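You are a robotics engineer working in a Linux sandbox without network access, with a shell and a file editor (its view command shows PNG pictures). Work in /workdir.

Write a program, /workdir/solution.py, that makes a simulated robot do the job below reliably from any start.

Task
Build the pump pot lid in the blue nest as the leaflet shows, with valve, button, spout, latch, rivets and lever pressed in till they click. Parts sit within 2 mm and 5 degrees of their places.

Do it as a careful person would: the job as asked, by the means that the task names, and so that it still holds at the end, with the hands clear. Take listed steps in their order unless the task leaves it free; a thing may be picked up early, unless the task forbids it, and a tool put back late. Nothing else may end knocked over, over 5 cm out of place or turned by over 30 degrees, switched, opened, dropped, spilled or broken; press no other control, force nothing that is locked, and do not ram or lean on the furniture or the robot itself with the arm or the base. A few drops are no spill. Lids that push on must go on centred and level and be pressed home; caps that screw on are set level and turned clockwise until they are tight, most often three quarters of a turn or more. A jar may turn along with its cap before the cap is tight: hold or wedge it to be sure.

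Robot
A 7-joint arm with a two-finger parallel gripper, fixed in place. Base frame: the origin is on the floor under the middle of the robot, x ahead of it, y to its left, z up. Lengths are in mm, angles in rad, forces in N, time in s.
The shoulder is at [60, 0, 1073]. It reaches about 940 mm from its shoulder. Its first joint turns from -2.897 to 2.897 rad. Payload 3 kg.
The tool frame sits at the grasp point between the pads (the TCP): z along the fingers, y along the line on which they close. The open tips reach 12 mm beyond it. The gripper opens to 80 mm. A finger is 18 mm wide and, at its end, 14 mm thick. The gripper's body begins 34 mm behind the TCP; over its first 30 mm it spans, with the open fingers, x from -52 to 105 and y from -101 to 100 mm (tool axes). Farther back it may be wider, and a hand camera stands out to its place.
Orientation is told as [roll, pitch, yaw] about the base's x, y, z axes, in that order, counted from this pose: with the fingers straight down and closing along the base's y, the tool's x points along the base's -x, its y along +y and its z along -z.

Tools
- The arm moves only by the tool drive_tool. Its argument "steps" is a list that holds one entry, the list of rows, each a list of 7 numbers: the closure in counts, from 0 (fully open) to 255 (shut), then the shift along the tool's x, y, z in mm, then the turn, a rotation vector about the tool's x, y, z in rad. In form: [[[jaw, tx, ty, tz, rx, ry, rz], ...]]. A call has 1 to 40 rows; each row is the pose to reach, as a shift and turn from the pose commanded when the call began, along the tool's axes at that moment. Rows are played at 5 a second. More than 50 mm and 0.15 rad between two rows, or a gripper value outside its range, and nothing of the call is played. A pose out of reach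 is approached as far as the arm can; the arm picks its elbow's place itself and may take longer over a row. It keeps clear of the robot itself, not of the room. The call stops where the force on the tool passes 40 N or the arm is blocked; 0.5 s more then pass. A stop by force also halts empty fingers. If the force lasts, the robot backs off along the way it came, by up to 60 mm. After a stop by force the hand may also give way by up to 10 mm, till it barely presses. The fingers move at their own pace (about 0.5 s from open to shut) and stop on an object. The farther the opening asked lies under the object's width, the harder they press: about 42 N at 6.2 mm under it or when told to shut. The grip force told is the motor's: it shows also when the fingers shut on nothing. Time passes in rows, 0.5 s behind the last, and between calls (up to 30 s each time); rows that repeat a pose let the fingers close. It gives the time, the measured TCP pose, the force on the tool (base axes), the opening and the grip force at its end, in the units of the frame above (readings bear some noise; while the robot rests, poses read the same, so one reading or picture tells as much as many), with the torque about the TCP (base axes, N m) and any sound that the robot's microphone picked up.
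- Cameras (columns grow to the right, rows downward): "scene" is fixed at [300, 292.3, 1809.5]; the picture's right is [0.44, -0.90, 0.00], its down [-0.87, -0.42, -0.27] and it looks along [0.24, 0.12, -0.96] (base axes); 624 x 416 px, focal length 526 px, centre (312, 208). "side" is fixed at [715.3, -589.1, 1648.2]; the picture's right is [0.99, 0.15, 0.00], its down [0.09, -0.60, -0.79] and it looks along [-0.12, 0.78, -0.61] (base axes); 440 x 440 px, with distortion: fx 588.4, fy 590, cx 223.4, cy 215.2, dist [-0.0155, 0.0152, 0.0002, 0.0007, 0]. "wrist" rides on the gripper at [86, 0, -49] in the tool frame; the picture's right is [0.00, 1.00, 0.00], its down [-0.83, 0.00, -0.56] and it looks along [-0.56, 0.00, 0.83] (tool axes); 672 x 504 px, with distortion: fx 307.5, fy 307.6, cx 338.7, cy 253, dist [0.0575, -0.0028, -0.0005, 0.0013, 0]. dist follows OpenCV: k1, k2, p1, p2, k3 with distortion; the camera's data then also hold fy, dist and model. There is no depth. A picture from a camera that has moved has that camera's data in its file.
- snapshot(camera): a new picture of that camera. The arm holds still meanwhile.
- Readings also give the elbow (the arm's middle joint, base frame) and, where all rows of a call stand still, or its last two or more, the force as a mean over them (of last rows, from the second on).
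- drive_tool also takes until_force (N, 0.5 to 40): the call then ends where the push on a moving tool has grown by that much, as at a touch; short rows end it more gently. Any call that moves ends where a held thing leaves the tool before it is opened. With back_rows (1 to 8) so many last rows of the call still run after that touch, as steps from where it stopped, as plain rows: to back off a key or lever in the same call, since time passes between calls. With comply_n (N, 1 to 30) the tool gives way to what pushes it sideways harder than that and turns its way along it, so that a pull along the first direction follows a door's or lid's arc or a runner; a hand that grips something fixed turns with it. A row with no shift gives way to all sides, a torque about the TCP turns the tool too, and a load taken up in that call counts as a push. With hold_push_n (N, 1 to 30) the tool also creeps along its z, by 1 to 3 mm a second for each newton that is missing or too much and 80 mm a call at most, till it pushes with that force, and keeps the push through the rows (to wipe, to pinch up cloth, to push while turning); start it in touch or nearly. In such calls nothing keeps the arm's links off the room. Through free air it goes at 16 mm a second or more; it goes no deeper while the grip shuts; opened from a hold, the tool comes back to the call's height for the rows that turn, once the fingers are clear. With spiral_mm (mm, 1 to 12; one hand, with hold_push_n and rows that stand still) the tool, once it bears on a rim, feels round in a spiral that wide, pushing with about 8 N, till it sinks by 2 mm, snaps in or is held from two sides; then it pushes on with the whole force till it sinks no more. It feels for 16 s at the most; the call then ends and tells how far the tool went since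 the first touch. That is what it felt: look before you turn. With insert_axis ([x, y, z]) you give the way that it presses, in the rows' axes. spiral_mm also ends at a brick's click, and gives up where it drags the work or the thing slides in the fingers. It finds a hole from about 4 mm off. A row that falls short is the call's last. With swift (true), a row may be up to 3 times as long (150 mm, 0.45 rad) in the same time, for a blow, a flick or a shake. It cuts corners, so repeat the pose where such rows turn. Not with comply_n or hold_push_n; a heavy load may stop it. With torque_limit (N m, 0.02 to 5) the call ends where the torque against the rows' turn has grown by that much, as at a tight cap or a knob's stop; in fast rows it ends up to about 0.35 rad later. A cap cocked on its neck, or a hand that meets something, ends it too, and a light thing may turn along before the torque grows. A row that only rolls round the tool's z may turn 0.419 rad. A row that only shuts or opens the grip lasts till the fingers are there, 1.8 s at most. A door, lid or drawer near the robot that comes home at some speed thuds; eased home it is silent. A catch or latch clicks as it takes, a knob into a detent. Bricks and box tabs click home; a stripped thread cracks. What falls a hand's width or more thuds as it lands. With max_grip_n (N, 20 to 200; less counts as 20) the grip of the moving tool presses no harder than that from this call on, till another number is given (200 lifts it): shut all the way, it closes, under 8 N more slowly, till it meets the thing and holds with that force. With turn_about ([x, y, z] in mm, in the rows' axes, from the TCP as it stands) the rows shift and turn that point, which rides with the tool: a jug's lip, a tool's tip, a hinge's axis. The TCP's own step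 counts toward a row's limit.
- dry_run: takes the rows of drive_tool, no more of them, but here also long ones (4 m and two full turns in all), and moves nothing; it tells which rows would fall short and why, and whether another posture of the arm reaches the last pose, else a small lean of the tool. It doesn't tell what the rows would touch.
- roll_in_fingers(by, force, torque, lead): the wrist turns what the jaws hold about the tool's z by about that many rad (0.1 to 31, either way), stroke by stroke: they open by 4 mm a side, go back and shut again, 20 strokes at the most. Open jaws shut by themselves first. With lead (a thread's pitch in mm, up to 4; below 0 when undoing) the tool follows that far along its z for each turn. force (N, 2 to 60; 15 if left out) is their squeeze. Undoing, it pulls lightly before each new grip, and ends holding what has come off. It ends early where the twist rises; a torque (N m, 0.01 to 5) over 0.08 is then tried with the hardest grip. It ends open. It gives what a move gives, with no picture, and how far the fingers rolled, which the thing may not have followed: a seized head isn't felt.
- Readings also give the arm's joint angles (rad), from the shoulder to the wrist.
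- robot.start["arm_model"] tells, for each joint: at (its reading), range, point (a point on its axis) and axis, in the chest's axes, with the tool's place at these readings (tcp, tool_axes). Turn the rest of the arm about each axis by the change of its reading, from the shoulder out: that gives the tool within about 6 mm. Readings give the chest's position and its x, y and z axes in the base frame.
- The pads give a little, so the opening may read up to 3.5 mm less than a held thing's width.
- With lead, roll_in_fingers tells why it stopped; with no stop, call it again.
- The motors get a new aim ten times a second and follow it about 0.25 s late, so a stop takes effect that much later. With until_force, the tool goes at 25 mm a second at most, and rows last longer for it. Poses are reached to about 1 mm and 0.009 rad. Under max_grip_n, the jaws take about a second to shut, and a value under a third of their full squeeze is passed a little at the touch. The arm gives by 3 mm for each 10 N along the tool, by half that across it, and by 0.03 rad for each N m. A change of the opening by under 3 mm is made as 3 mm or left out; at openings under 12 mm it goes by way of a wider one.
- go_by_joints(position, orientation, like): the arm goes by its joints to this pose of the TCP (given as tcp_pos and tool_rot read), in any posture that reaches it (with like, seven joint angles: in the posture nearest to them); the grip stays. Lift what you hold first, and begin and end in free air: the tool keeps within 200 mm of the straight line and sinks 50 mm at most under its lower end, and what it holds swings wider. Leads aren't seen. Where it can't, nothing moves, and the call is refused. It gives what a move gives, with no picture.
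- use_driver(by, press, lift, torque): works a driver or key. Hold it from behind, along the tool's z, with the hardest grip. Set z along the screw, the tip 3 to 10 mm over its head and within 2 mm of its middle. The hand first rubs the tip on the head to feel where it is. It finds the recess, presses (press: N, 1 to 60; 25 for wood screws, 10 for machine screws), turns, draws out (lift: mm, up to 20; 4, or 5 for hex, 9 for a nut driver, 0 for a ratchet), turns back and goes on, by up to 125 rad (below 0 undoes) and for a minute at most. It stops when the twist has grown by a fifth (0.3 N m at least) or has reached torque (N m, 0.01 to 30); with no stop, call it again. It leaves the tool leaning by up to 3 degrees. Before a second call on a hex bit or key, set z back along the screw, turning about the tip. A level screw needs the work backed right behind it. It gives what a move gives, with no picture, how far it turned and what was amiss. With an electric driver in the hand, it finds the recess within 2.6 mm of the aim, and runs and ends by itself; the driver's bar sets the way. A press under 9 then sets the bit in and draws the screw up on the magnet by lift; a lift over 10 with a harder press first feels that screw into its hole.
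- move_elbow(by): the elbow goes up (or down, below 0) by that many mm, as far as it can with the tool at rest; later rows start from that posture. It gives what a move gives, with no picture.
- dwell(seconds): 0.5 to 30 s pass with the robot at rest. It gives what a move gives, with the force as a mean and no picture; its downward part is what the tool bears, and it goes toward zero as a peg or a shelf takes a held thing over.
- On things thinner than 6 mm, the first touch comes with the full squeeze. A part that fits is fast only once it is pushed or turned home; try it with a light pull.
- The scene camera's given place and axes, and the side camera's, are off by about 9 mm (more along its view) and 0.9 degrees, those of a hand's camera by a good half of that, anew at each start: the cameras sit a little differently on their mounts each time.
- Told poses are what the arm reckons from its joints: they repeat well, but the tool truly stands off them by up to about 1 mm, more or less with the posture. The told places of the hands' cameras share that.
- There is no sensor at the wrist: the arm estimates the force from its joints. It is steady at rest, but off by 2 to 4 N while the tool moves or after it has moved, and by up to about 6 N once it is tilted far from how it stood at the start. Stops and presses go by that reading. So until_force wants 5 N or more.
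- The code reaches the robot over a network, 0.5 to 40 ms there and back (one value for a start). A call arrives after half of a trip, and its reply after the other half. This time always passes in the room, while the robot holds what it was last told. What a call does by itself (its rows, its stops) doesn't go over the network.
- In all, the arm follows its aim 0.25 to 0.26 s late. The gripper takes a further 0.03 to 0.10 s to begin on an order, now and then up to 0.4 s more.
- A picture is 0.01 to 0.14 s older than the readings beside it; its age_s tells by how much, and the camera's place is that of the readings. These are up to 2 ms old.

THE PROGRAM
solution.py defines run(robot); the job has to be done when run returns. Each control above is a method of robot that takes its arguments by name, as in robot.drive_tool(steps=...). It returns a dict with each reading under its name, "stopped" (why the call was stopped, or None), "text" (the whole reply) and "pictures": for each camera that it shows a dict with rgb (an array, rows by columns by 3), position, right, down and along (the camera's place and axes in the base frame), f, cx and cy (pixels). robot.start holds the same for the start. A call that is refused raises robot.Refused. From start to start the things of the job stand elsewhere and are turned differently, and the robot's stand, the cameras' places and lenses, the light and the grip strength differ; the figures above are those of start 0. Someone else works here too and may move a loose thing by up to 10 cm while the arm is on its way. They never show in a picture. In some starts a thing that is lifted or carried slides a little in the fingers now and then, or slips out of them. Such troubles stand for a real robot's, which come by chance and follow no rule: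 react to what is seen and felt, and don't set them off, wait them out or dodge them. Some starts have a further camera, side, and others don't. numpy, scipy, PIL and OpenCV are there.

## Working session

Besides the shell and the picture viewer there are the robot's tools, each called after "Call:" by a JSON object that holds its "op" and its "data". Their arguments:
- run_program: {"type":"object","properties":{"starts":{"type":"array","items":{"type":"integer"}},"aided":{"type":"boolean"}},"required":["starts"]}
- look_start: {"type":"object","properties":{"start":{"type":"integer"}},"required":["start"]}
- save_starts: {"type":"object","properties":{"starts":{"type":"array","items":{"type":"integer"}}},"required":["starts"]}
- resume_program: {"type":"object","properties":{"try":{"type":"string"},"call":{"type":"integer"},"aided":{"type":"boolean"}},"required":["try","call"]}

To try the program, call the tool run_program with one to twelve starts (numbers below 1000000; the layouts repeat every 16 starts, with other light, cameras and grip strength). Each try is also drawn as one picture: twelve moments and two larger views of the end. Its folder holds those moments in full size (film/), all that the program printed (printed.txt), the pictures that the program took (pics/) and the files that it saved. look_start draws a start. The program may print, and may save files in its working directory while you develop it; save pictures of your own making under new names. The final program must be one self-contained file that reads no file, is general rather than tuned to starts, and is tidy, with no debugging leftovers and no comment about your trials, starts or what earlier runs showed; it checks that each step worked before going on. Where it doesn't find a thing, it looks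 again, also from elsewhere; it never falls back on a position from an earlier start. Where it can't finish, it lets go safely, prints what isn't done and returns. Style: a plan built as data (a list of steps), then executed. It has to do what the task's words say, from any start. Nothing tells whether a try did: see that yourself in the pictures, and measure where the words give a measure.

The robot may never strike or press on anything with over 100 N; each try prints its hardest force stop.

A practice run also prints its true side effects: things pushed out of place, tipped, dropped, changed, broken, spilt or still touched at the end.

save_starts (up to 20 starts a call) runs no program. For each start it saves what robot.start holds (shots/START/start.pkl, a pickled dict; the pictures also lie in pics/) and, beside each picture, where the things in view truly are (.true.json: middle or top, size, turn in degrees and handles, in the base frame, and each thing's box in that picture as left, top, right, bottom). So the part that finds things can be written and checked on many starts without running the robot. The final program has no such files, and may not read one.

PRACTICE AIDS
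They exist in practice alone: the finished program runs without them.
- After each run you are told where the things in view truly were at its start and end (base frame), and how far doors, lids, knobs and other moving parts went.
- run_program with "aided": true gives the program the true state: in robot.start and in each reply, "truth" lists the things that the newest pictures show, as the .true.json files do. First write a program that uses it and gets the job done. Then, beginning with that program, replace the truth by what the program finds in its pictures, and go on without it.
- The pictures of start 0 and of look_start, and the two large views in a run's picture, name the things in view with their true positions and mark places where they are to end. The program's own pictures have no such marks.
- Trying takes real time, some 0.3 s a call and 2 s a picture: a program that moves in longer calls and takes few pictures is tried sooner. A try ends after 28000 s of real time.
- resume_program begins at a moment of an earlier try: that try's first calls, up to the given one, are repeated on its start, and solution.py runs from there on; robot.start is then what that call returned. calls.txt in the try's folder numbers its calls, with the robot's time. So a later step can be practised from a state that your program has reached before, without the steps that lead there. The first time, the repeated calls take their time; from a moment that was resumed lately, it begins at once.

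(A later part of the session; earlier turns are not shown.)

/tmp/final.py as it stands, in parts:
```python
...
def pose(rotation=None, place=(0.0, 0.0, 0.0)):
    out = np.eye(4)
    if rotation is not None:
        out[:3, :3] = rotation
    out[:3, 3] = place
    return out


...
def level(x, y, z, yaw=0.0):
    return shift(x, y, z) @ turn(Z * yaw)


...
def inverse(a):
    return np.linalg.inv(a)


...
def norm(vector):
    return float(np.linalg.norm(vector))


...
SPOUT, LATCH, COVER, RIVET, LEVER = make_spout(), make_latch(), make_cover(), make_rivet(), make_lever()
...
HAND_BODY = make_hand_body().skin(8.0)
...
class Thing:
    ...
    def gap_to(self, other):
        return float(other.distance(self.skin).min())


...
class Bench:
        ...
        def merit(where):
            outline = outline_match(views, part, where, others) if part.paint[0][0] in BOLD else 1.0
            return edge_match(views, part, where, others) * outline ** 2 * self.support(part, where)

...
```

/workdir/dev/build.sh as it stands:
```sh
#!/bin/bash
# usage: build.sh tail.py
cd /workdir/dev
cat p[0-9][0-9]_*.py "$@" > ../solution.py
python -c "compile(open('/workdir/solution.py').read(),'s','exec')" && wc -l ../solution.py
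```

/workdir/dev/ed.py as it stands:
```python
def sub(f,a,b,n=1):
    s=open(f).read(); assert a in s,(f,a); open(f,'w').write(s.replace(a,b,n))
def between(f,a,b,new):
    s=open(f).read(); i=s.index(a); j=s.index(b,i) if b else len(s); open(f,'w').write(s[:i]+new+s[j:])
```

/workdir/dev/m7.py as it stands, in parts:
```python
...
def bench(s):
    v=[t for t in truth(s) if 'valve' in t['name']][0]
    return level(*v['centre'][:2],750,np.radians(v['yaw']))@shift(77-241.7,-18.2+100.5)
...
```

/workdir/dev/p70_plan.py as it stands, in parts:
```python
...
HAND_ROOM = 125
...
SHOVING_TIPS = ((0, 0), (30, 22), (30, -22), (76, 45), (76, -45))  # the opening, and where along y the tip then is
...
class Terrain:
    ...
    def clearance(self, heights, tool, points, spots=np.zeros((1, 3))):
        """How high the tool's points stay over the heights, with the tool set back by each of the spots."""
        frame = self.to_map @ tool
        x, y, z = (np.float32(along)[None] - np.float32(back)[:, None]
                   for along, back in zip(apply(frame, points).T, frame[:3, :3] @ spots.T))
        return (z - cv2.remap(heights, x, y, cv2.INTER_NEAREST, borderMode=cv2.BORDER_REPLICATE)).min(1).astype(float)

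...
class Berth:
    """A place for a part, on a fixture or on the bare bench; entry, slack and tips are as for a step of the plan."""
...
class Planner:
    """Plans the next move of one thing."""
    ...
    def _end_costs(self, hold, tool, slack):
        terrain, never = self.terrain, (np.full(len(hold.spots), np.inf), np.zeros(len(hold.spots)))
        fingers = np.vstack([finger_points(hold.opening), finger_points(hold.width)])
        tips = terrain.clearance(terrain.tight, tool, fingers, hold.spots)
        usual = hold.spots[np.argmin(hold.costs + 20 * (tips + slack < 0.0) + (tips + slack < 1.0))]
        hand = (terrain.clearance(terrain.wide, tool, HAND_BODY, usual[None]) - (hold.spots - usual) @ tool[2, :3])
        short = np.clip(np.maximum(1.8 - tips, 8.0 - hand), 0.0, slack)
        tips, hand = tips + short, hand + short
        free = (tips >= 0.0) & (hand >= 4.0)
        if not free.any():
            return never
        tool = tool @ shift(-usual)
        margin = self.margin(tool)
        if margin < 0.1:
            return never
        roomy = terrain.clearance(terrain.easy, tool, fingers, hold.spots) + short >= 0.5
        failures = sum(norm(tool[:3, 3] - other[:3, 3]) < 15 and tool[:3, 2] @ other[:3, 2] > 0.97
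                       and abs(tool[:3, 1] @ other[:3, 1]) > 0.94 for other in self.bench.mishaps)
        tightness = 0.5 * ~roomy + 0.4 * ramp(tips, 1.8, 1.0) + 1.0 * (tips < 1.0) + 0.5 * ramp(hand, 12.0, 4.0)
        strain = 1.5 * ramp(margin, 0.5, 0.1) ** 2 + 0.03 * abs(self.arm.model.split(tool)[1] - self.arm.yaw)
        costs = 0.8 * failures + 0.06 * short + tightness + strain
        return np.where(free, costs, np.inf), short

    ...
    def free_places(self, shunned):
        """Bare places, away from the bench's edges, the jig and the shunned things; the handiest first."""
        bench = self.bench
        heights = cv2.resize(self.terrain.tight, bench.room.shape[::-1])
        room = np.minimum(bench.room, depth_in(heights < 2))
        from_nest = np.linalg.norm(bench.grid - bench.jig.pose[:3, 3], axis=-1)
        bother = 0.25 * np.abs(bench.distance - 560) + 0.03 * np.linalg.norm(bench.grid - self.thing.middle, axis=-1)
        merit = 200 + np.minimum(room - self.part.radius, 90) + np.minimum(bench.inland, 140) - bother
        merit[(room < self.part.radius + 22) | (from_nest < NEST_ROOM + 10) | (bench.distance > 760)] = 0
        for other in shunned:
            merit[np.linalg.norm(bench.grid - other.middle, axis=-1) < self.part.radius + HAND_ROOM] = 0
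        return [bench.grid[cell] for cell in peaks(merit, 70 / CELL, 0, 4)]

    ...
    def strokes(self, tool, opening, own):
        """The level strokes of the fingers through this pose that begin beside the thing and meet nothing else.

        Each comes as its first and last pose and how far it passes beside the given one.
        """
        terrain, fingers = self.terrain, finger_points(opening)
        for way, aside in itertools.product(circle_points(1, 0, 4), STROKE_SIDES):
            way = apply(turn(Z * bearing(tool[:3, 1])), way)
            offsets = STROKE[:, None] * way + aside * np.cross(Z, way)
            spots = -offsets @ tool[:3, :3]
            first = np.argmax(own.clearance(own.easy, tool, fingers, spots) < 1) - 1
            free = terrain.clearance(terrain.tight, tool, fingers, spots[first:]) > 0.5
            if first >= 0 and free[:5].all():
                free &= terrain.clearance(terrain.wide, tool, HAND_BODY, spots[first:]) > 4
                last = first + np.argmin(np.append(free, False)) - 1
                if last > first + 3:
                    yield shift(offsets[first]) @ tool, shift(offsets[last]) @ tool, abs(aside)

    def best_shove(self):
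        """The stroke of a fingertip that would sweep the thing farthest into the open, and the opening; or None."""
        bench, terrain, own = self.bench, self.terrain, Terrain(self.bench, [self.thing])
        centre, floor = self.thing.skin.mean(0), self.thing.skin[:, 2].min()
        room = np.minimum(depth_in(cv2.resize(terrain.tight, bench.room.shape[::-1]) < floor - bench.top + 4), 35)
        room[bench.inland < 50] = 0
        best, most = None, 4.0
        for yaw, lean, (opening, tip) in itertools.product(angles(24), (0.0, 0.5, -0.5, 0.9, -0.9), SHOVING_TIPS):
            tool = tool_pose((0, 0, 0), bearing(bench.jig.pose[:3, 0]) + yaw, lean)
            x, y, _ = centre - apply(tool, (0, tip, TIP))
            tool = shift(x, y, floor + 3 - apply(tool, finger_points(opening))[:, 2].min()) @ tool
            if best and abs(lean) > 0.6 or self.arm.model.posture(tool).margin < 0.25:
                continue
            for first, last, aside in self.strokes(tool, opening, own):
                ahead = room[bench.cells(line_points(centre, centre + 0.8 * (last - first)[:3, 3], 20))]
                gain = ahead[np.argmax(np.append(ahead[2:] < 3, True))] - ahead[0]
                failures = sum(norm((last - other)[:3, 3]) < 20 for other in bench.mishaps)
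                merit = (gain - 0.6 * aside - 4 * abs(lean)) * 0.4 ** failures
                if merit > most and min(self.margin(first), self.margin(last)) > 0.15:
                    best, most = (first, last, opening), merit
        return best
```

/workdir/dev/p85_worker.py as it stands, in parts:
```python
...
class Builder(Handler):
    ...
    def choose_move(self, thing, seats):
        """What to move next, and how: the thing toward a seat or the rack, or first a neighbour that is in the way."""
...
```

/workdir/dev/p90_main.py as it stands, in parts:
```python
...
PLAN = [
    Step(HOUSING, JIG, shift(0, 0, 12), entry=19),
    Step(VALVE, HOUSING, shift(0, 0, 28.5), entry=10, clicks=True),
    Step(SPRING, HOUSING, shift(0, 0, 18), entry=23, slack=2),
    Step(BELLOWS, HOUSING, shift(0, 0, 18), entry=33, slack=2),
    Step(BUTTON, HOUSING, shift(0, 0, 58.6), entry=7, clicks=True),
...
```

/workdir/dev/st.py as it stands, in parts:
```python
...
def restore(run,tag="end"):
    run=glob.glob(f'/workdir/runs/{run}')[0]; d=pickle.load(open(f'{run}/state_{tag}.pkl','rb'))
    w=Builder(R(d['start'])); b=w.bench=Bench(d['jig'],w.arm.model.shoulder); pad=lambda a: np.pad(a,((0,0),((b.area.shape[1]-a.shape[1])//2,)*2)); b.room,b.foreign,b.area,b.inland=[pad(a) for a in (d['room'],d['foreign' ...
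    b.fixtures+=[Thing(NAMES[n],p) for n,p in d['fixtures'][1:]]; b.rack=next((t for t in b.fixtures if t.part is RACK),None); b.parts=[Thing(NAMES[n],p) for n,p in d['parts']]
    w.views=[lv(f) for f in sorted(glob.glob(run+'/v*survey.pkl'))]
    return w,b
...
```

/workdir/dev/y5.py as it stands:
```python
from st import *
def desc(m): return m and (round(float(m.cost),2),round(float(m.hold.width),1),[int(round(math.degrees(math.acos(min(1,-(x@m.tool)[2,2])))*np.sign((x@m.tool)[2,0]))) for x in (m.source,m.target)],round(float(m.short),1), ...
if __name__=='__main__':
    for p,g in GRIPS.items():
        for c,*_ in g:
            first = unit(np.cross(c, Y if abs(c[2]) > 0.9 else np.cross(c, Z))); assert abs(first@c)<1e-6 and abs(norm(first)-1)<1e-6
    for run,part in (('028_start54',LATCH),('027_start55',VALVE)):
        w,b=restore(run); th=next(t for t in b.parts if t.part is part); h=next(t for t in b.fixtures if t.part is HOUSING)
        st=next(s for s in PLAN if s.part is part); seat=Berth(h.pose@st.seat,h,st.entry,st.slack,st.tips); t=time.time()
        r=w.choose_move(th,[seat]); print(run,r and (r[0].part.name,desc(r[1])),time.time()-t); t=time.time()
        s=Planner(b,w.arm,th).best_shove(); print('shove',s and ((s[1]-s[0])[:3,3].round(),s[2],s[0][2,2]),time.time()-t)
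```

```bash
cd /workdir/dev; export OMP_NUM_THREADS=1; cat > e.py <<'E'
from ed import *
f='p70_plan.py'
sub(f,'''        hand = (terrain.clearance(terrain.wide, tool, HAND_BODY, usual[None]) - (hold.spots - usual) @ tool[2, :3])
''','''        hand, close = (terrain.clearance(heights, tool, HAND_BODY, usual[None]) - (hold.spots - usual) @ tool[2, :3]
                       for heights in (terrain.wide, terrain.easy))
''')
sub(f,'free = (tips >= 0.0) & (hand >= 4.0)','free = (tips >= 0.0) & (close + short >= 1.0)')
sub(f,'costs = 0.8 * failures + 0.06 * short + tightness + strain','costs = 0.8 * failures + 0.06 * short + tightness + strain + 4.0 * (hand < 4.0)')
sub(f,'terrain.clearance(terrain.wide, tool, HAND_BODY, spots[first:]) > 4','terrain.clearance(terrain.easy, tool, HAND_BODY, spots[first:]) > 1')
sub(f,'''            merit[np.linalg.norm(bench.grid - other.middle, axis=-1) < self.part.radius + HAND_ROOM] = 0
''','''            apart = np.linalg.norm((bench.grid - other.middle)[..., :2], axis=-1)
            merit[apart < self.part.radius + other.part.radius + HAND_ROOM + 5] = 0
''')
sub(f,'(0.0, 0.5, -0.5, 0.9, -0.9), SHOVING_TIPS','(0.0, 0.5, -0.5, 0.7, 0.9, -0.9), SHOVING_TIPS')
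E
cat > y6.py <<'E'
from y5 import *
from multiprocessing import Pool
def one(a):
    x,y,z,yaw=a
    w,b=restore('029_start69'); th=min((t for t in b.parts if t.part is RIVET),key=b.from_nest); c=next(t for t in b.fixtures if t.part is COVER)
    if x is not None: th.pose=b.jig.pose@level(x,y,z,yaw)@RIVET.rests[0]
    seat=Berth(c.pose@PLAN[-2].seat,c,12.5,5); t=time.time()
    r=w.choose_move(th,[seat]); s=None
    if not r: s=Planner(b,w.arm,th).best_shove()
    return f"{a} gap {min(th.gap_to(f) for f in b.fixtures):.1f} {r and (r[0].part.name,desc(r[1]))} shove {s and ((inverse(b.jig.pose)[:3,:3]@(s[1]-s[0])[:3,3]).round(),s[2])} {time.time()-t:.0f}s"
if __name__=='__main__':
  A=[(None,)*4,(69,0,0,1.57),(69,-20,0,1.57),(75,0,0,0),(-69,0,0,1.57),(-69,-30,0,1.57),(-75,0,0,0),(0,66,0,0),(30,66,0,0),(54,0,8,1.57),(48,-45,8,0),(48,-45,8,1.57),(35,-65,8,1.57),(-48,44,8,.8),(-40,-50,8,0),(0,-105,0,0)]
  for s in Pool(2).imap(one,A,1): print(s,flush=True)
E
python -c "
from y6 import *
print(one((None,)*4))"; python e.py; ./build.sh; time python y6.py
```

```text
(None, None, None, None) gap 0.2 None shove None 34s
2513 ../solution.py
(None, None, None, None) gap 0.2 ('rivet', (8.48, 24.2, [-25, -25], 0.0, None, 0.0)) shove None 11s
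(69, 0, 0, 1.57) gap 0.5 ('rivet', (3.03, 24.2, [40, 40], 0.7, None, 0.0)) shove None 8s
(69, -20, 0, 1.57) gap 0.5 ('rivet', (3.03, 24.2, [40, 40], 0.7, None, 0.0)) shove None 6s
(75, 0, 0, 0) gap 0.9 ('rivet', (3.78, 13.0, [-30, 60], 7.0, 'rack', 1.0)) shove None 2s
(-69, 0, 0, 1.57) gap 0.5 ('rivet', (2.87, 24.2, [35, 35], 0.4, None, 0.0)) shove None 6s
(-69, -30, 0, 1.57) gap 0.5 ('rivet', (2.87, 24.2, [35, 35], 0.4, None, 0.0)) shove None 6s
(-75, 0, 0, 0) gap 0.9 ('rivet', (2.11, 13.0, [35, 35], 0.4, None, 0.0)) shove None 7s
(0, 66, 0, 0) gap 1.5 None shove None 29s
(30, 66, 0, 0) gap 1.5 None shove None 30s
(54, 0, 8, 1.57) gap 0.0 None shove None 28s
(48, -45, 8, 0) gap 0.0 ('rivet', (6.46, 15.3, [30, 30], 0.0, None, 0.0)) shove None 10s
(48, -45, 8, 1.57) gap 0.0 ('rivet', (13.13, 24.3, [-20, -20], 0.3, None, 0.0)) shove None 11s
(35, -65, 8, 1.57) gap 0.0 ('rivet', (13.13, 24.3, [-20, -20], 0.3, None, 0.0)) shove None 10s
(-48, 44, 8, 0.8) gap 0.0 ('rivet', (8.05, 24.2, [25, 25], 0.0, None, 0.0)) shove None 11s
(-40, -50, 8, 0) gap 0.0 None shove (array([-52.,  30.,   0.]), 76) 30s
(0, -105, 0, 0) gap 0.5 ('rivet', (2.6, 24.2, [-15, -15], 0.0, None, 0.0)) shove None 6s
real	1m56.447s
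user	3m28.845s
sys	0m1.663s
```

```bash
cd /workdir/dev; ls; wc -l p*.py; grep -n "INJECT" p*.py; ls ../runs | tail -20
```

```text
bak
base.py
build.sh
c1.py
c2.py
cal0.pkl
cal1.pkl
cal10.pkl
cal11.pkl
cal12.pkl
cal13.pkl
cal14.pkl
cal15.pkl
cal2.pkl
cal3.pkl
cal4.pkl
cal5.pkl
cal6.pkl
cal7.pkl
cal8.pkl
cal9.pkl
cam.py
d1.py
d2.py
d3.py
d4.py
d5.py
d6.py
data.py
devlib.py
e.py
e1.py
ed.py
f1.py
final.sh
found0.pkl
found1.pkl
found10.pkl
found11.pkl
found12.pkl
found13.pkl
found14.pkl
found15.pkl
found2.pkl
found3.pkl
found4.pkl
found5.pkl
found6.pkl
found7.pkl
found8.pkl
found9.pkl
g1.py
g2.py
gt0.pkl
gt1.pkl
gt10.pkl
gt11.pkl
gt12.pkl
gt13.pkl
gt14.pkl
gt15.pkl
gt2.pkl
gt3.pkl
gt4.pkl
gt5.pkl
gt6.pkl
gt7.pkl
gt8.pkl
gt9.pkl
k1.py
k2.py
k3.py
k4.py
l1.py
lint.py
m1.py
m2.py
m3.py
m4.py
m5.py
m6.py
m7.py
meas.py
mont.py
n1.py
n2.py
n3.py
p10_geom.py
p20_shape.py
p30_view.py
p40_parts.py
p50_arm.py
p60_bench.py
p7.pkl
p70_plan.py
p80_scout.py
p85_worker.py
p90_main.py
r1.py
s1.py
s2.py
say.txt
show.py
st.py
t1.py
t2.py
t3.py
t4.py
tail_collect.py
tail_j.py
true13.pkl
v1.py
v2.py
v3.py
w1.py
w2.py
w3.py
w4.py
w5.py
w6.py
x1.py
x2.py
x3.py
x4.py
x5.py
x6.py
x7.py
x8.py
x9.py
y1.py
y2.py
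y3.py
y4.py
y5.py
y6.py
z1.py
z2.py
   108 p10_geom.py
   178 p20_shape.py
   318 p30_view.py
   203 p40_parts.py
   249 p50_arm.py
   342 p60_bench.py
   337 p70_plan.py
   329 p80_scout.py
   395 p85_worker.py
    54 p90_main.py
  2513 total
p80_scout.py:35:SHOTS, INJECT, DROPPED, RNG = [0], 0.4, set(), np.random.default_rng()  #dbg
p80_scout.py:254:        say("INJECT", self.load.part.name, apply(inverse(self.bench.jig.pose) @ arm.at @ self.held, self.load.part.middle))  #dbg
p85_worker.py:47:        self.drop_at = RNG.uniform(0, 1.15) if key not in DROPPED and RNG.uniform() < INJECT else None  #dbg
026_start60
026_start61
027_start54
027_start55
027_start57
027_start62
027_start63
027_start64
028_start54
028_start55
028_start57
028_start62
028_start63
028_start64
029_start65
029_start66
029_start67
029_start68
029_start69
029_start72
```

```bash
cd /workdir/dev; cat p10_geom.py p20_shape.py
```

```text
import collections
import contextlib
import dataclasses
import functools
import itertools
import math

import cv2
import numpy as np
from scipy.spatial.transform import Rotation

# ---------------------------------------------------------------------------
# Poses: 4 x 4 matrices, mm and rad
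# ---------------------------------------------------------------------------

X, Y, Z = np.eye(3)


def pose(rotation=None, place=(0.0, 0.0, 0.0)):
    out = np.eye(4)
    if rotation is not None:
        out[:3, :3] = rotation
    out[:3, 3] = place
    return out


def shift(x, y=0.0, z=0.0):
    return pose(place=x if np.ndim(x) else (x, y, z))


def turn(vector):
    return pose(cv2.Rodrigues(np.asarray(vector, float))[0])


def level(x, y, z, yaw=0.0):
    return shift(x, y, z) @ turn(Z * yaw)


def raised(where, height):
    return shift(0, 0, height) @ where


def inverse(a):
    return np.linalg.inv(a)


def apply(a, points):
    return np.asarray(points, float) @ a[:3, :3].T + a[:3, 3]


def rotvec(a):
    return Rotation.from_matrix(a[:3, :3]).as_rotvec()


def nudge(a, step):
    """The pose shifted by step[:3] and turned by step[3:] about its own origin, in the outer axes."""
    return pose(turn(step[3:])[:3, :3] @ a[:3, :3], a[:3, 3] + step[:3])


def difference(a, b):
    """The step that nudges b onto a."""
    return np.r_[a[:3, 3] - b[:3, 3], rotvec(a @ inverse(b))]


def norm(vector):
    return float(np.linalg.norm(vector))


def unit(vector):
    vector = np.asarray(vector, float)
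    return vector / (np.sqrt(np.einsum("...i,...i", vector, vector))[..., None] + 1e-12)


def wrap(angle):
    return (angle + math.pi) % math.tau - math.pi


def tilt(a):
    """The angle between the pose's z and straight up."""
    return math.acos(np.clip(a[2, 2], -1, 1))


def bearing(vector):
    return math.atan2(vector[1], vector[0])


def angles(count):
    return np.arange(count) * math.tau / count


def polar(radius, angle):
    return np.array([radius * math.cos(angle), radius * math.sin(angle), 0.0])


def circle_points(radius, z, count=12):
    return np.c_[radius * np.cos(angles(count)), radius * np.sin(angles(count)), np.full(count, z)]


def line_points(a, b, count=6):
    return np.linspace(np.array(a, float), np.array(b, float), count)


def align(a, b):
    """The shortest turn that brings direction a onto direction b."""
    axis = np.cross(a, b)
    if norm(axis) < 1e-9 and np.dot(a, b) < 0:
        return turn(unit(np.cross(a, X if abs(a[0]) < 0.9 else Y)) * math.pi)
    return turn(unit(axis) * math.atan2(norm(axis), np.dot(a, b)))


# ---------------------------------------------------------------------------
# Shapes: solids, and the edges that a camera sees of them
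# ---------------------------------------------------------------------------

def slab_span(start, way, low, high):
    a, b = (low - start) / way, (high - start) / way
    return np.minimum(a, b), np.maximum(a, b)


def disc_span(x, y, way_x, way_y, radius):
    a = way_x * way_x + way_y * way_y
    b = x * way_x + y * way_y
    root = np.sqrt(np.maximum(b * b - a * (x * x + y * y - radius * radius), 0.0))
    return (-b - root) / a, (-b + root) / a


class Shape:
    """Upright tubes and boxes. Edges carry a sign: +1 where their inner side is the darker one.

    blur is the margin by which the solids are grown where they hide another thing.
    """

    def __init__(self, blur=-0.4, see_through=False):
        self.blur, self.see_through = blur, see_through
        self.tubes, self.boxes = np.zeros((0, 6)), np.zeros((0, 6))
        self.rods, self.edges = np.zeros((0, 7)), np.zeros((0, 7))

    def _add(self, points, tangents, sign):
        self.edges = np.vstack([self.edges, np.c_[points, tangents, np.full(len(points), sign)]])
        return self

    def ring(self, radius, z, at=(0, 0), sign=0, count=None):
        around = angles(count or int(np.clip(radius * 3, 16, 96)))
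        c, s = np.cos(around), np.sin(around)
        return self._add(np.c_[at[0] + radius * c, at[1] + radius * s, z + 0 * c], np.c_[-s, c, 0 * c], sign)

    def line(self, a, b, sign=0, count=None):
        a, b = np.array(a, float), np.array(b, float)
        count = count or int(np.clip(norm(b - a) / 1.5, 4, 30))
        share = (np.arange(count) + 1.0)[:, None] / (count + 1)
        return self._add(a + share * (b - a), np.tile(unit(b - a), (count, 1)), sign)

    def outline(self, corners, z, sign=0, count=None):
        for a, b in zip(corners, corners[1:]):
            self.line((*a, z), (*b, z), sign, count)
        return self

    def frame(self, x0, x1, y0, y1, z, sign=0, count=None):
        return self.outline([(x0, y0), (x1, y0), (x1, y1), (x0, y1), (x0, y0)], z, sign, count)

    def rod(self, radius, a, b, count=None):
        """A rounded surface about the line from a to b, whose outline depends on where it is seen from."""
        a, b = np.array(a, float), np.array(b, float)
        points = np.linspace(a, b, (count or int(np.clip(norm(b - a) / 1.2, 3, 16))) + 2)[1:-1]
        self.rods = np.vstack([self.rods, [(*point, *unit(b - a), radius) for point in points]])
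        return self

    def wire(self, radius, points):
            self.rod(radius, a, b, 1)
        return self

    def flank(self, radius, z0, z1, at=(0, 0), count=None):
        return self.rod(radius, (*at, z0), (*at, z1), count)

    def tube(self, radius, z0, z1, at=(0, 0), bore=0.0):
        self.tubes = np.vstack([self.tubes, (at[0], at[1], radius, bore, z0, z1)])
        return self

    def box(self, x0, x1, y0, y1, z0, z1):
        self.boxes = np.vstack([self.boxes, (x0, x1, y0, y1, z0, z1)])
        return self

    def block(self, x0, x1, y0, y1, z0, z1, count=None):
        """A box with all of its edges."""
        self.frame(x0, x1, y0, y1, z0, count=count).frame(x0, x1, y0, y1, z1, count=count)
        for x, y in ((x0, y0), (x1, y0), (x1, y1), (x0, y1)):
            self.line((x, y, z0), (x, y, z1), count=count)
        return self.box(x0, x1, y0, y1, z0, z1)

    def pillow(self, radius, x0, x1, y0, y1, z0, z1, count=None):
        """A box with rounded edges."""
        outer = np.array([(x0, x1), (y0, y1), (z0, z1)], float)
        inner = outer + (radius, -radius)
        for a, b in itertools.combinations(itertools.product(*inner), 2):
            if np.count_nonzero(np.subtract(a, b)) == 1:
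                self.rod(radius, a, b, count)
        for axis in range(3):
            self.box(*np.where(np.arange(3)[:, None] == axis, outer, inner).ravel())
        return self

    def hulls(self):
        return list(self.skins(25.0))

    def bounds(self):
        points = np.vstack(self.hulls)
        return points.min(0), points.max(0)

    def contour(self, eye):
        """Rows of point, tangent and sign for all edges and for the rods' outlines as seen from the eye."""
        points, axes, radius = np.split(self.rods, [3, 6], 1)
        toward = eye - points - axes * ((eye - points) * axes).sum(1)[:, None]
        cosine = np.minimum(radius / (np.linalg.norm(toward, axis=1)[:, None] + 1e-9), 1)
        forward, aside = unit(toward) * cosine, np.cross(axes, unit(toward)) * np.sqrt(1 - cosine ** 2)
        return np.concatenate([self.edges, *(np.c_[points + radius * (forward + side * aside), axes, 0 * radius]
                                             for side in (-1, 1))])

    def may_hide(self, centre, eye, radius):
        """Whether the solids come near the way from the eye to a ball."""
        low, high = self.bounds
        near, far = slab_span(centre, eye - centre + 1e-9, low - radius - 1, high + radius + 1)
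        return not self.see_through and max(near.max(), 0) < min(far.min(), 1)

    def hides(self, points, eye, grow=-0.15):
        """Which points have some of the solids, grown by a margin, between them and the eye."""
        hidden = np.zeros(len(points), bool)
        starts, ways = points.T, unit(eye - points).T + 1e-9
        if len(self.boxes):
            near, far = 0.0, np.inf
            for start, way, (low, high) in zip(starts, ways, self.boxes.T.reshape(3, 2, -1, 1)):
                enter, leave = slab_span(start, way, low - grow, high + grow)
                near, far = np.maximum(near, enter), np.minimum(far, leave)
            hidden |= (far - near > 0.05).any(0)
        if len(self.tubes):
            x, y, radius, bore, z0, z1 = self.tubes.T[..., None]
            near, far = slab_span(starts[2], ways[2], z0 - grow, z1 + grow)
            enter, leave = disc_span(starts[0] - x, starts[1] - y, ways[0], ways[1], radius + grow)
            near, far = np.maximum(np.maximum(near, enter), 0), np.minimum(far, leave)
            enter, leave = disc_span(starts[0] - x, starts[1] - y, ways[0], ways[1], (bore - grow) * (bore > 0))
            hollow = np.maximum(np.minimum(far, leave) - np.maximum(near, enter), 0)
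            hidden |= (far - near - hollow > 0.05).any(0)
        return hidden

    def distance(self, points):
        """How far each point is from the solids; below 0 inside."""
        x0, x1, y0, y1, z0, z1 = self.boxes.T[..., None]
        x, y, radius, bore, bottom, top = self.tubes.T[..., None]
        px, py, pz = points.T
        r = np.hypot(px - x, py - y)
        off_boxes = [np.maximum(x0 - px, px - x1), np.maximum(y0 - py, py - y1), np.maximum(z0 - pz, pz - z1)]
        off_tubes = [r - radius, np.where(bore > 0, bore - r, -np.inf), np.maximum(bottom - pz, pz - top)]
        gaps = np.concatenate([off_boxes, off_tubes], 1)
        return (np.sqrt((np.maximum(gaps, 0) ** 2).sum(0)) + np.minimum(gaps.max(0), 0)).min(0)

    def height(self, points):
        """The top of the solids over each point; 0 beside them."""
        px, py, top = points[..., 0], points[..., 1], np.zeros(points.shape[:-1])
        for x0, x1, y0, y1, _, z1 in self.boxes:
            top = np.maximum(top, z1 * ((px > x0) & (px < x1) & (py > y0) & (py < y1)))
        for x, y, radius, bore, _, z1 in self.tubes:
            r = np.hypot(px - x, py - y)
            top = np.maximum(top, z1 * ((r >= bore) & (r < radius)))
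        return top

    def skins(self, pitch):
        """For each solid, points on its surface about pitch apart."""
        def spaced(low, high):
            return np.linspace(low, high, int(math.ceil((high - low) / pitch)) + 1)

        for low, high in zip(self.boxes[:, ::2], self.boxes[:, 1::2]):
            grid = np.stack(np.meshgrid(*map(spaced, low, high)), -1).reshape(-1, 3)
            yield grid[(np.isclose(grid, low) | np.isclose(grid, high)).any(1)]
        for x, y, radius, _, z0, z1 in self.tubes:
            count = 4 * max(4, int(math.ceil(radius * 1.6 / pitch)))
            yield np.vstack([circle_points(radius, z, count) + (x, y, 0) for z in spaced(z0, z1)])

    def skin(self, pitch):
        return np.vstack(list(self.skins(pitch)))

    def crust(self):
        """Points on all faces of the solids, under a millimetre apart."""
        faces = [Shape().tube(ring, z, z, (x, y)).skin(0.8) for x, y, radius, bore, *ends in self.tubes
                 for ring in np.arange(bore, radius, 0.8) for z in ends]
        return np.vstack([self.skin(0.8), *faces])
```

```bash
cd /workdir/dev; cat p30_view.py
```

```text
# ---------------------------------------------------------------------------
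# Pictures, and fitting shapes to their edges
# ---------------------------------------------------------------------------

class View:
    """One picture with its camera. mount is how the camera truly sits against its told pose."""

    def __init__(self, picture, mount=None):
        self.rgb = np.asarray(picture["rgb"], np.float32)
        self.tone = cv2.GaussianBlur(16.0 * np.sqrt(self.rgb + 8.0), (0, 0), 0.6)
        axes = Rotation.from_matrix(np.array([picture[k] for k in ("right", "down", "along")], float).T)
        self.told = pose(axes.as_matrix(), picture["position"])
        self.pose = self.told if mount is None else self.told @ mount
        self.focal = np.array([picture["f"], picture.get("fy", picture["f"])], float)
        self.centre = np.array([picture["cx"], picture["cy"]], float)
        self.dist = np.array(picture.get("dist", np.zeros(5)), float)
        self.fingers = []

    @property
    def eye(self):
        return self.pose[:3, 3]

    def project(self, points, camera=None):
        camera = self.pose if camera is None else camera
        local = (points - camera[:3, 3]) @ camera[:3, :3]
        depth = np.maximum(local[..., 2], 0.5 * np.hypot(local[..., 0], local[..., 1]) + 1e-6)
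        x, y = local[..., 0] / depth, local[..., 1] / depth
        k1, k2, p1, p2, k3 = self.dist
        r2 = x * x + y * y
        gain = 1 + r2 * (k1 + r2 * (k2 + r2 * k3)) + 2 * (p1 * y + p2 * x)
        pixels = np.empty(np.shape(x) + (2,))
        pixels[..., 0] = (x * gain + p2 * r2) * self.focal[0] + self.centre[0]
        pixels[..., 1] = (y * gain + p1 * r2) * self.focal[1] + self.centre[1]
        return pixels

    def rays(self, pixels):
        matrix = np.array([[self.focal[0], 0, self.centre[0]], [0, self.focal[1], self.centre[1]], [0, 0, 1]])
        flat = cv2.undistortPoints(np.asarray(pixels, float).reshape(-1, 1, 2), matrix, self.dist).reshape(-1, 2)
        return np.c_[flat, np.ones(len(flat))] @ self.pose[:3, :3].T

    def on_level(self, pixels, z):
        rays = self.rays(pixels)
        return self.eye + rays * (z - self.eye[2]) / rays[:, 2:]

    def within(self, pixels, margin=5):
        x, y, (rows, columns) = pixels[..., 0], pixels[..., 1], self.rgb.shape[:2]
        return (x > margin) & (y > margin) & (x < columns - 1 - margin) & (y < rows - 1 - margin)

    def sample(self, pixels, image=None):
        flat = pixels.reshape(-1, 2).astype(np.float32)
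        grid = np.concatenate([flat, np.zeros((256 - len(flat) % 256, 2), np.float32)]).reshape(-1, 256, 2)
        image = self.tone if image is None else image
        values = cv2.remap(image, grid, None, cv2.INTER_LINEAR, borderMode=cv2.BORDER_REPLICATE)
        return values.reshape(grid.shape[0] * 256, -1)[:len(flat)].reshape(pixels.shape[:-1] + image.shape[2:])

    def uncovered(self, others):
        """The picture's mask of what neither the fingers nor the other things may cover."""
        mask = np.ones(self.rgb.shape[:2], np.float32)
        for shape, where in (*others, *self.fingers):
            for points in shape.hulls:
                hull = cv2.convexHull(np.rint(self.project(apply(where, points))).astype(np.int32))
                cv2.fillConvexPoly(mask, hull, 0.0)
        return cv2.erode(mask, np.ones((3, 3)))

    def in_the_way(self, others, centre, radius):
        """Those of the other things and the fingers that may hide something of a ball."""
        ends = np.array([centre, self.eye])
        return [(shape, where) for shape, where in (*others, *self.fingers)
                if shape.may_hide(*(ends - where[:3, 3]) @ where[:3, :3], radius)]

    def open_to(self, points, screens):
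        """Which points lie in the picture with none of the screens before them."""
        seen = self.within(self.project(points))
        for shape, where in screens:
            back = inverse(where)
            seen &= ~shape.hides(apply(back, points), apply(back, self.eye), shape.blur)
        return seen

    def visible(self, shape, placed, screens=()):
        """The shape's edge rows that this picture shows."""
        eye = apply(inverse(placed), self.eye)
        rows = shape.contour(eye)
        rows = rows[~shape.hides(rows[:, :3], eye)]
        return rows[self.open_to(apply(placed, rows[:, :3]), screens)]

    def trace(self, rows, placed):
        """Pixels and outward normals of edge rows."""
        pixels = self.project(apply(placed, rows[:, :3]))
        along = unit(self.project(apply(placed, rows[:, :3] + 0.2 * rows[:, 3:6])) - pixels)
        return pixels, np.c_[-along[:, 1], along[:, 0]]

    def find_edges(self, pixels, normals, signs, reach):
        """For each pixel the offset along its normal of the likeliest edge, and that edge's weight."""
        offsets = np.arange(-reach - 1.5, reach + 1.6, 0.5)
        along = np.c_[normals[:, 1], -normals[:, 0]]
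        spots = (pixels[:, None, None] + offsets[None, :, None, None] * normals[:, None, None]
                 + np.array([-1.2, 0, 1.2])[None, None, :, None] * along[:, None, None])
        profile = self.sample(spots).mean(2)
        slope = profile[:, 2:] - profile[:, :-2]
        strength = np.linalg.norm(slope, axis=2)
        strength[slope.sum(2) * signs[:, None] < 0] = 0.0
        left, middle, right = strength[:, :-2], strength[:, 1:-1], strength[:, 2:]
        merit = np.where((middle >= left) & (middle > right), middle, 0.0)
        merit = merit * np.exp(-0.5 * (offsets[2:-2] / (0.7 * reach)) ** 2)
        best = (np.arange(len(pixels)), merit.argmax(1))
        bend = np.minimum(left[best] - 2 * middle[best] + right[best], -1e-6)
        offset = offsets[2:-2][best[1]] + 0.25 * np.clip((left[best] - right[best]) / bend, -2, 2)
        return offset, ramp(middle[best], 2.5, 9.0) * (merit[best] > 0)


def ramp(value, low, high):
    return np.clip((value - low) / (high - low), 0.0, 1.0)


def colour_share(rgb, colour):
    """How much, from 0 to 1, each pixel is of the named colour."""
    r, g, b = np.moveaxis(rgb, -1, 0)
    high, low = rgb.max(-1), rgb.min(-1)
    scale = high + 15.0
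    vivid = (high - low) / scale
    if colour == "red":
        return ramp((r - np.maximum(g, b)) / scale, 0.2, 0.36)
    if colour == "yellow":
        return ramp((np.minimum(r, g + 20) - b) / scale, 0.2, 0.36) * ramp(g / (r + 1), 0.55, 0.7)
    if colour == "blue":
        return ramp((b - r) / scale, 0.14, 0.28) * ramp((b - g) / scale, 0.0, 0.1)
    if colour == "green":
        return ramp((g - np.maximum(r, b)) / scale, 0.15, 0.28) * ramp((r - b) / scale, -0.14, -0.07) * ramp(g, 50, 80)
    if colour == "bench":
        return ramp((g - r) / scale, 0.04, 0.11) * ramp((g - b) / scale, -0.06, 0.0)
    if colour == "dark":
        return ramp((g - r) / scale, 0.16, 0.07) * ramp(high, 125, 85) * ramp(vivid, 0.32, 0.2)
    if colour == "wire":
        return ramp((g - r) / scale, 0.22, 0.1) * ramp(low, 45, 80)
    if colour == "grey":
        return ramp(vivid, 0.3, 0.2) * ramp((g - np.maximum(r, b)) / scale, 0.08, 0.03) * ramp(low, 30, 55)
    return ramp(vivid, 0.28, 0.16) * ramp(low, 75, 120)


def adjust(sights, spread, reaches):
    """Finds the state that lays model edges on picture edges.

    sights(state) lists (view, camera pose, shape, shape's pose, things in the way);
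    spread is how far each entry of the state is expected to be from 0.
    """
    spread = np.asarray(spread, float)
    state = np.zeros(len(spread))
    for reach in reaches:
        marks = []
        for view, camera, shape, placed, screens in sights(state):
            view.pose = camera
            rows = view.visible(shape, placed, screens)
            if len(rows) == 0:
                marks.append(None)
                continue
            pixels, normals = view.trace(rows, placed)
            offset, weight = view.find_edges(pixels, normals, rows[:, 6], reach)
            marks.append((rows[:, :3], pixels + offset[:, None] * normals, normals, weight))
        if all(mark is None for mark in marks):
            break

        def misses(at):
            return np.concatenate([((view.project(apply(placed, mark[0]), camera) - mark[1]) * mark[2]).sum(1)
                                   for (view, camera, _, placed, _), mark in zip(sights(at), marks) if mark])

        weight = np.concatenate([mark[3] for mark in marks if mark])
        miss = misses(state)
        slopes = np.stack([misses(state + step) - miss for step in np.eye(len(state)) * 1e-4], 1) / 1e-4
        change = np.zeros(len(state))
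        for width in (0.8, 0.5, 0.3, 0.25):
            trust = weight / (1 + ((miss + slopes @ change) / (width * reach)) ** 2) / (0.3 * reach + 0.5) ** 2
            change = -np.linalg.solve(slopes.T @ (slopes * trust[:, None]) + np.diag(spread ** -2.0),
                                      slopes.T @ (trust * miss) + state / spread ** 2)
        state = state + change
    return state


def fit(views, part, placed, spread, others=(), reaches=(5, 3, 2, 2), pivot=None):
    """The part's pose, refined; spread holds for shifts and turns in the pivot's frame, else about its middle."""
    part, middle = part.as_seen(placed), apply(placed, part.middle)
    pivot = shift(middle) if pivot is None else pivot
    held = inverse(pivot) @ placed
    screens = [view.in_the_way(others, middle, part.radius + 5) for view in views]

    def moved(state):
        return pivot @ nudge(np.eye(4), state) @ held

    def sights(state):
        where = moved(state)
        return [(view, view.pose, part.shape, where, hiding) for view, hiding in zip(views, screens)]

    return moved(adjust(sights, spread, reaches))


def edge_match(views, part, placed, others=()):
    """How many of the part's edges, from 0 to 1, the pictures show where they should be."""
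    part, marks = part.as_seen(placed), []
    for view in views:
        rows = view.visible(part.shape, placed, view.in_the_way(others, apply(placed, part.middle), part.radius))
        if len(rows) >= 12:
            offset, weight = view.find_edges(*view.trace(rows, placed), rows[:, 6], 2)
            marks.append(weight * np.exp(-0.5 * (offset / 0.9) ** 2))
    return float(np.concatenate(marks).mean()) if marks else 0.0


def colour_match(views, part, placed, others=()):
    marks = []
    for view, (colour, points) in itertools.product(views, part.as_seen(placed).paint):
        points = apply(placed, points)
        points = points[view.open_to(points, view.in_the_way(others, apply(placed, part.middle), part.radius))]
        if len(points):
            marks.append(colour_share(view.sample(view.project(points), view.rgb), colour))
    return float(np.concatenate(marks).mean()) if marks else 0.9


def outline_match(views, part, placed, others):
    """How well, from 0 to 1, the part covers just those pixels round it that have its colour."""
    points, middle, both, either = apply(placed, part.crust), apply(placed, part.middle), 0.0, 1.0
    for view in views:
        covered, near = np.zeros((2, *view.rgb.shape[:2]), np.uint8)
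        pixels = view.project(points[view.open_to(points, view.in_the_way(others, middle, part.radius))])
        covered[tuple(np.rint(pixels).astype(int).T[::-1])] = 1
        covered = cv2.morphologyEx(covered, cv2.MORPH_CLOSE, np.ones((3, 3)))
        near = cv2.dilate(covered, np.ones((25, 25))) > 0
        share = colour_share(view.rgb[near], part.paint[0][0])
        both, either = both + np.minimum(share, covered[near]).sum(), either + np.maximum(share, covered[near]).sum()
    return both / either


def bench_around(views, part, placed, others):
    """How much, from 0 to 1, of what lies round the part is bare bench, known things aside."""
    marks = [np.ones(2)]
    for view in views:
        pixels = view.project(apply(placed, part.skin))
        centre = (pixels.min(0) + pixels.max(0)) / 2
        ways = circle_points(1, 0, 24)[:, :2]
        ring = centre + ways * (((pixels - centre) @ ways.T).max(0) + 6)[:, None]
        points = view.on_level(ring, apply(placed, part.skin)[:, 2].min() + 1)
        seen = view.open_to(points - 0.5 * Z, view.in_the_way(others, apply(placed, part.middle), 2 * part.radius + 20))
        marks.append(colour_share(view.sample(ring, view.rgb), "bench")[seen])
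    return float(np.concatenate(marks).mean())


def in_sight(views, part, placed, others):
    """How much of the part, from 0 to 1, the best of the views has in its picture with nothing before it."""
    points, middle = apply(placed, part.skin[::5]), apply(placed, part.middle)
    shares = [view.open_to(points, view.in_the_way(others, middle, part.radius)).mean() for view in views]
    return max(shares, default=0.0)


def agreement(views, part, placed, others=()):
    return edge_match(views, part, placed, others) * colour_match(views, part, placed, others)


def best_fit(views, part, guesses, spread, others=(), pivot=None):
    """The best of the fits that begin at these guesses, the first being favoured, and its edge match."""
    fits = [fit(views, part, guess, spread, others, (3, 2, 2), pivot) for guess in guesses]
    scores = [edge_match(views, part, where, others) for where in fits]
    best = np.argmax(np.array(scores) - 0.03 * (np.arange(len(fits)) > 0))
    return fits[best], scores[best]


def edge_maps(tone):
    """For eight directions, how much of an edge facing that way lies at or beside each pixel."""
    gx, gy = (cv2.Sobel(tone, cv2.CV_32F, *order, scale=0.125) for order in ((1, 0), (0, 1)))
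    xx, xy, yy = (gx * gx).sum(2), (gx * gy).sum(2), (gy * gy).sum(2)
    strength = ramp(np.sqrt(xx + yy), 1.2, 6.0)
    maps = []
    for angle in np.arange(8) * math.pi / 8:
        c, s = math.cos(angle), math.sin(angle)
        facing = ((c * c * xx + 2 * c * s * xy + s * s * yy) / (xx + yy + 1e-6)) ** 4
        maps.append(cv2.GaussianBlur((strength * facing).astype(np.float32), (0, 0), 0.7))
    return np.array(maps)


def match(view, part, guesses, radius, others=(), keep=4):
    """Slides each guessed pose across the picture by up to radius; gives the best as (merit, pose)."""
    middle = apply(guesses[0], part.middle)
    screens = view.in_the_way(others, middle, part.radius)
    per_mm = view.focal[0] / norm(middle - view.eye)
    zoom = min(1.0, max(22.0, 0.45 * part.radius) / (part.radius * per_mm))
    slide = int(math.ceil(radius * per_mm * zoom))
    half = slide + int(1.6 * part.radius * per_mm * zoom) + 4
    side = 2 * half + 1
    corner = view.project(middle) - half / zoom
    grid = corner + np.stack(np.meshgrid(*[np.arange(side)] * 2), -1) / zoom
    inside = view.within(grid, 0)
    maps = (edge_maps(view.sample(grid, cv2.GaussianBlur(view.tone, (0, 0), 0.4 / zoom))) * inside).ravel()
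    rgb = view.sample(grid, view.rgb)
    shares = {colour: (colour_share(rgb, colour) * inside).ravel() for colour, _ in part.paint}
    steps = np.stack(np.meshgrid(*[np.arange(-slide, slide + 1)] * 2), -1).reshape(-1, 2)
    steps = steps[np.hypot(*steps.T) <= slide + 0.5]
    strides = steps[:, 1] * side + steps[:, 0]

    def cells(pixels):
        spot = np.clip(np.rint((pixels - corner) * zoom).astype(int), slide, side - 1 - slide)
        return (spot[:, 1] * side + spot[:, 0])[:, None]

    found = []
    for guess in guesses:
        colours = np.concatenate([shares[colour][cells(view.project(apply(guess, points))) + strides]
                                  for colour, points in part.as_seen(guess).paint]).mean(0)
        worth = np.flatnonzero(colours > max(0.25, colours.max() - 0.45))
        rows = view.visible(part.as_seen(guess).shape, guess, screens) if len(worth) else ()
        if len(rows) < 12:
            continue
        pixels, normals = view.trace(rows[::1 + len(rows) // 130], guess)
        facing = np.rint(np.arctan2(normals[:, 1], normals[:, 0]) * 8 / math.pi).astype(int) % 8
        merit = maps[facing[:, None] * side * side + cells(pixels) + strides[worth]].mean(0) * colours[worth]
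        found.append((merit.max(), guess, steps[worth[merit.argmax()]] / zoom))
    chosen = []
    for merit, guess, step in sorted(found, key=lambda entry: -entry[0]):
        if len(chosen) < keep and all(part.angle_between(guess, other) > 0.35 for _, other in chosen):
            middle = apply(guess, part.middle)
            chosen.append((merit, shift(view.on_level(view.project(middle) + step, middle[2])[0] - middle) @ guess))
    return chosen
```

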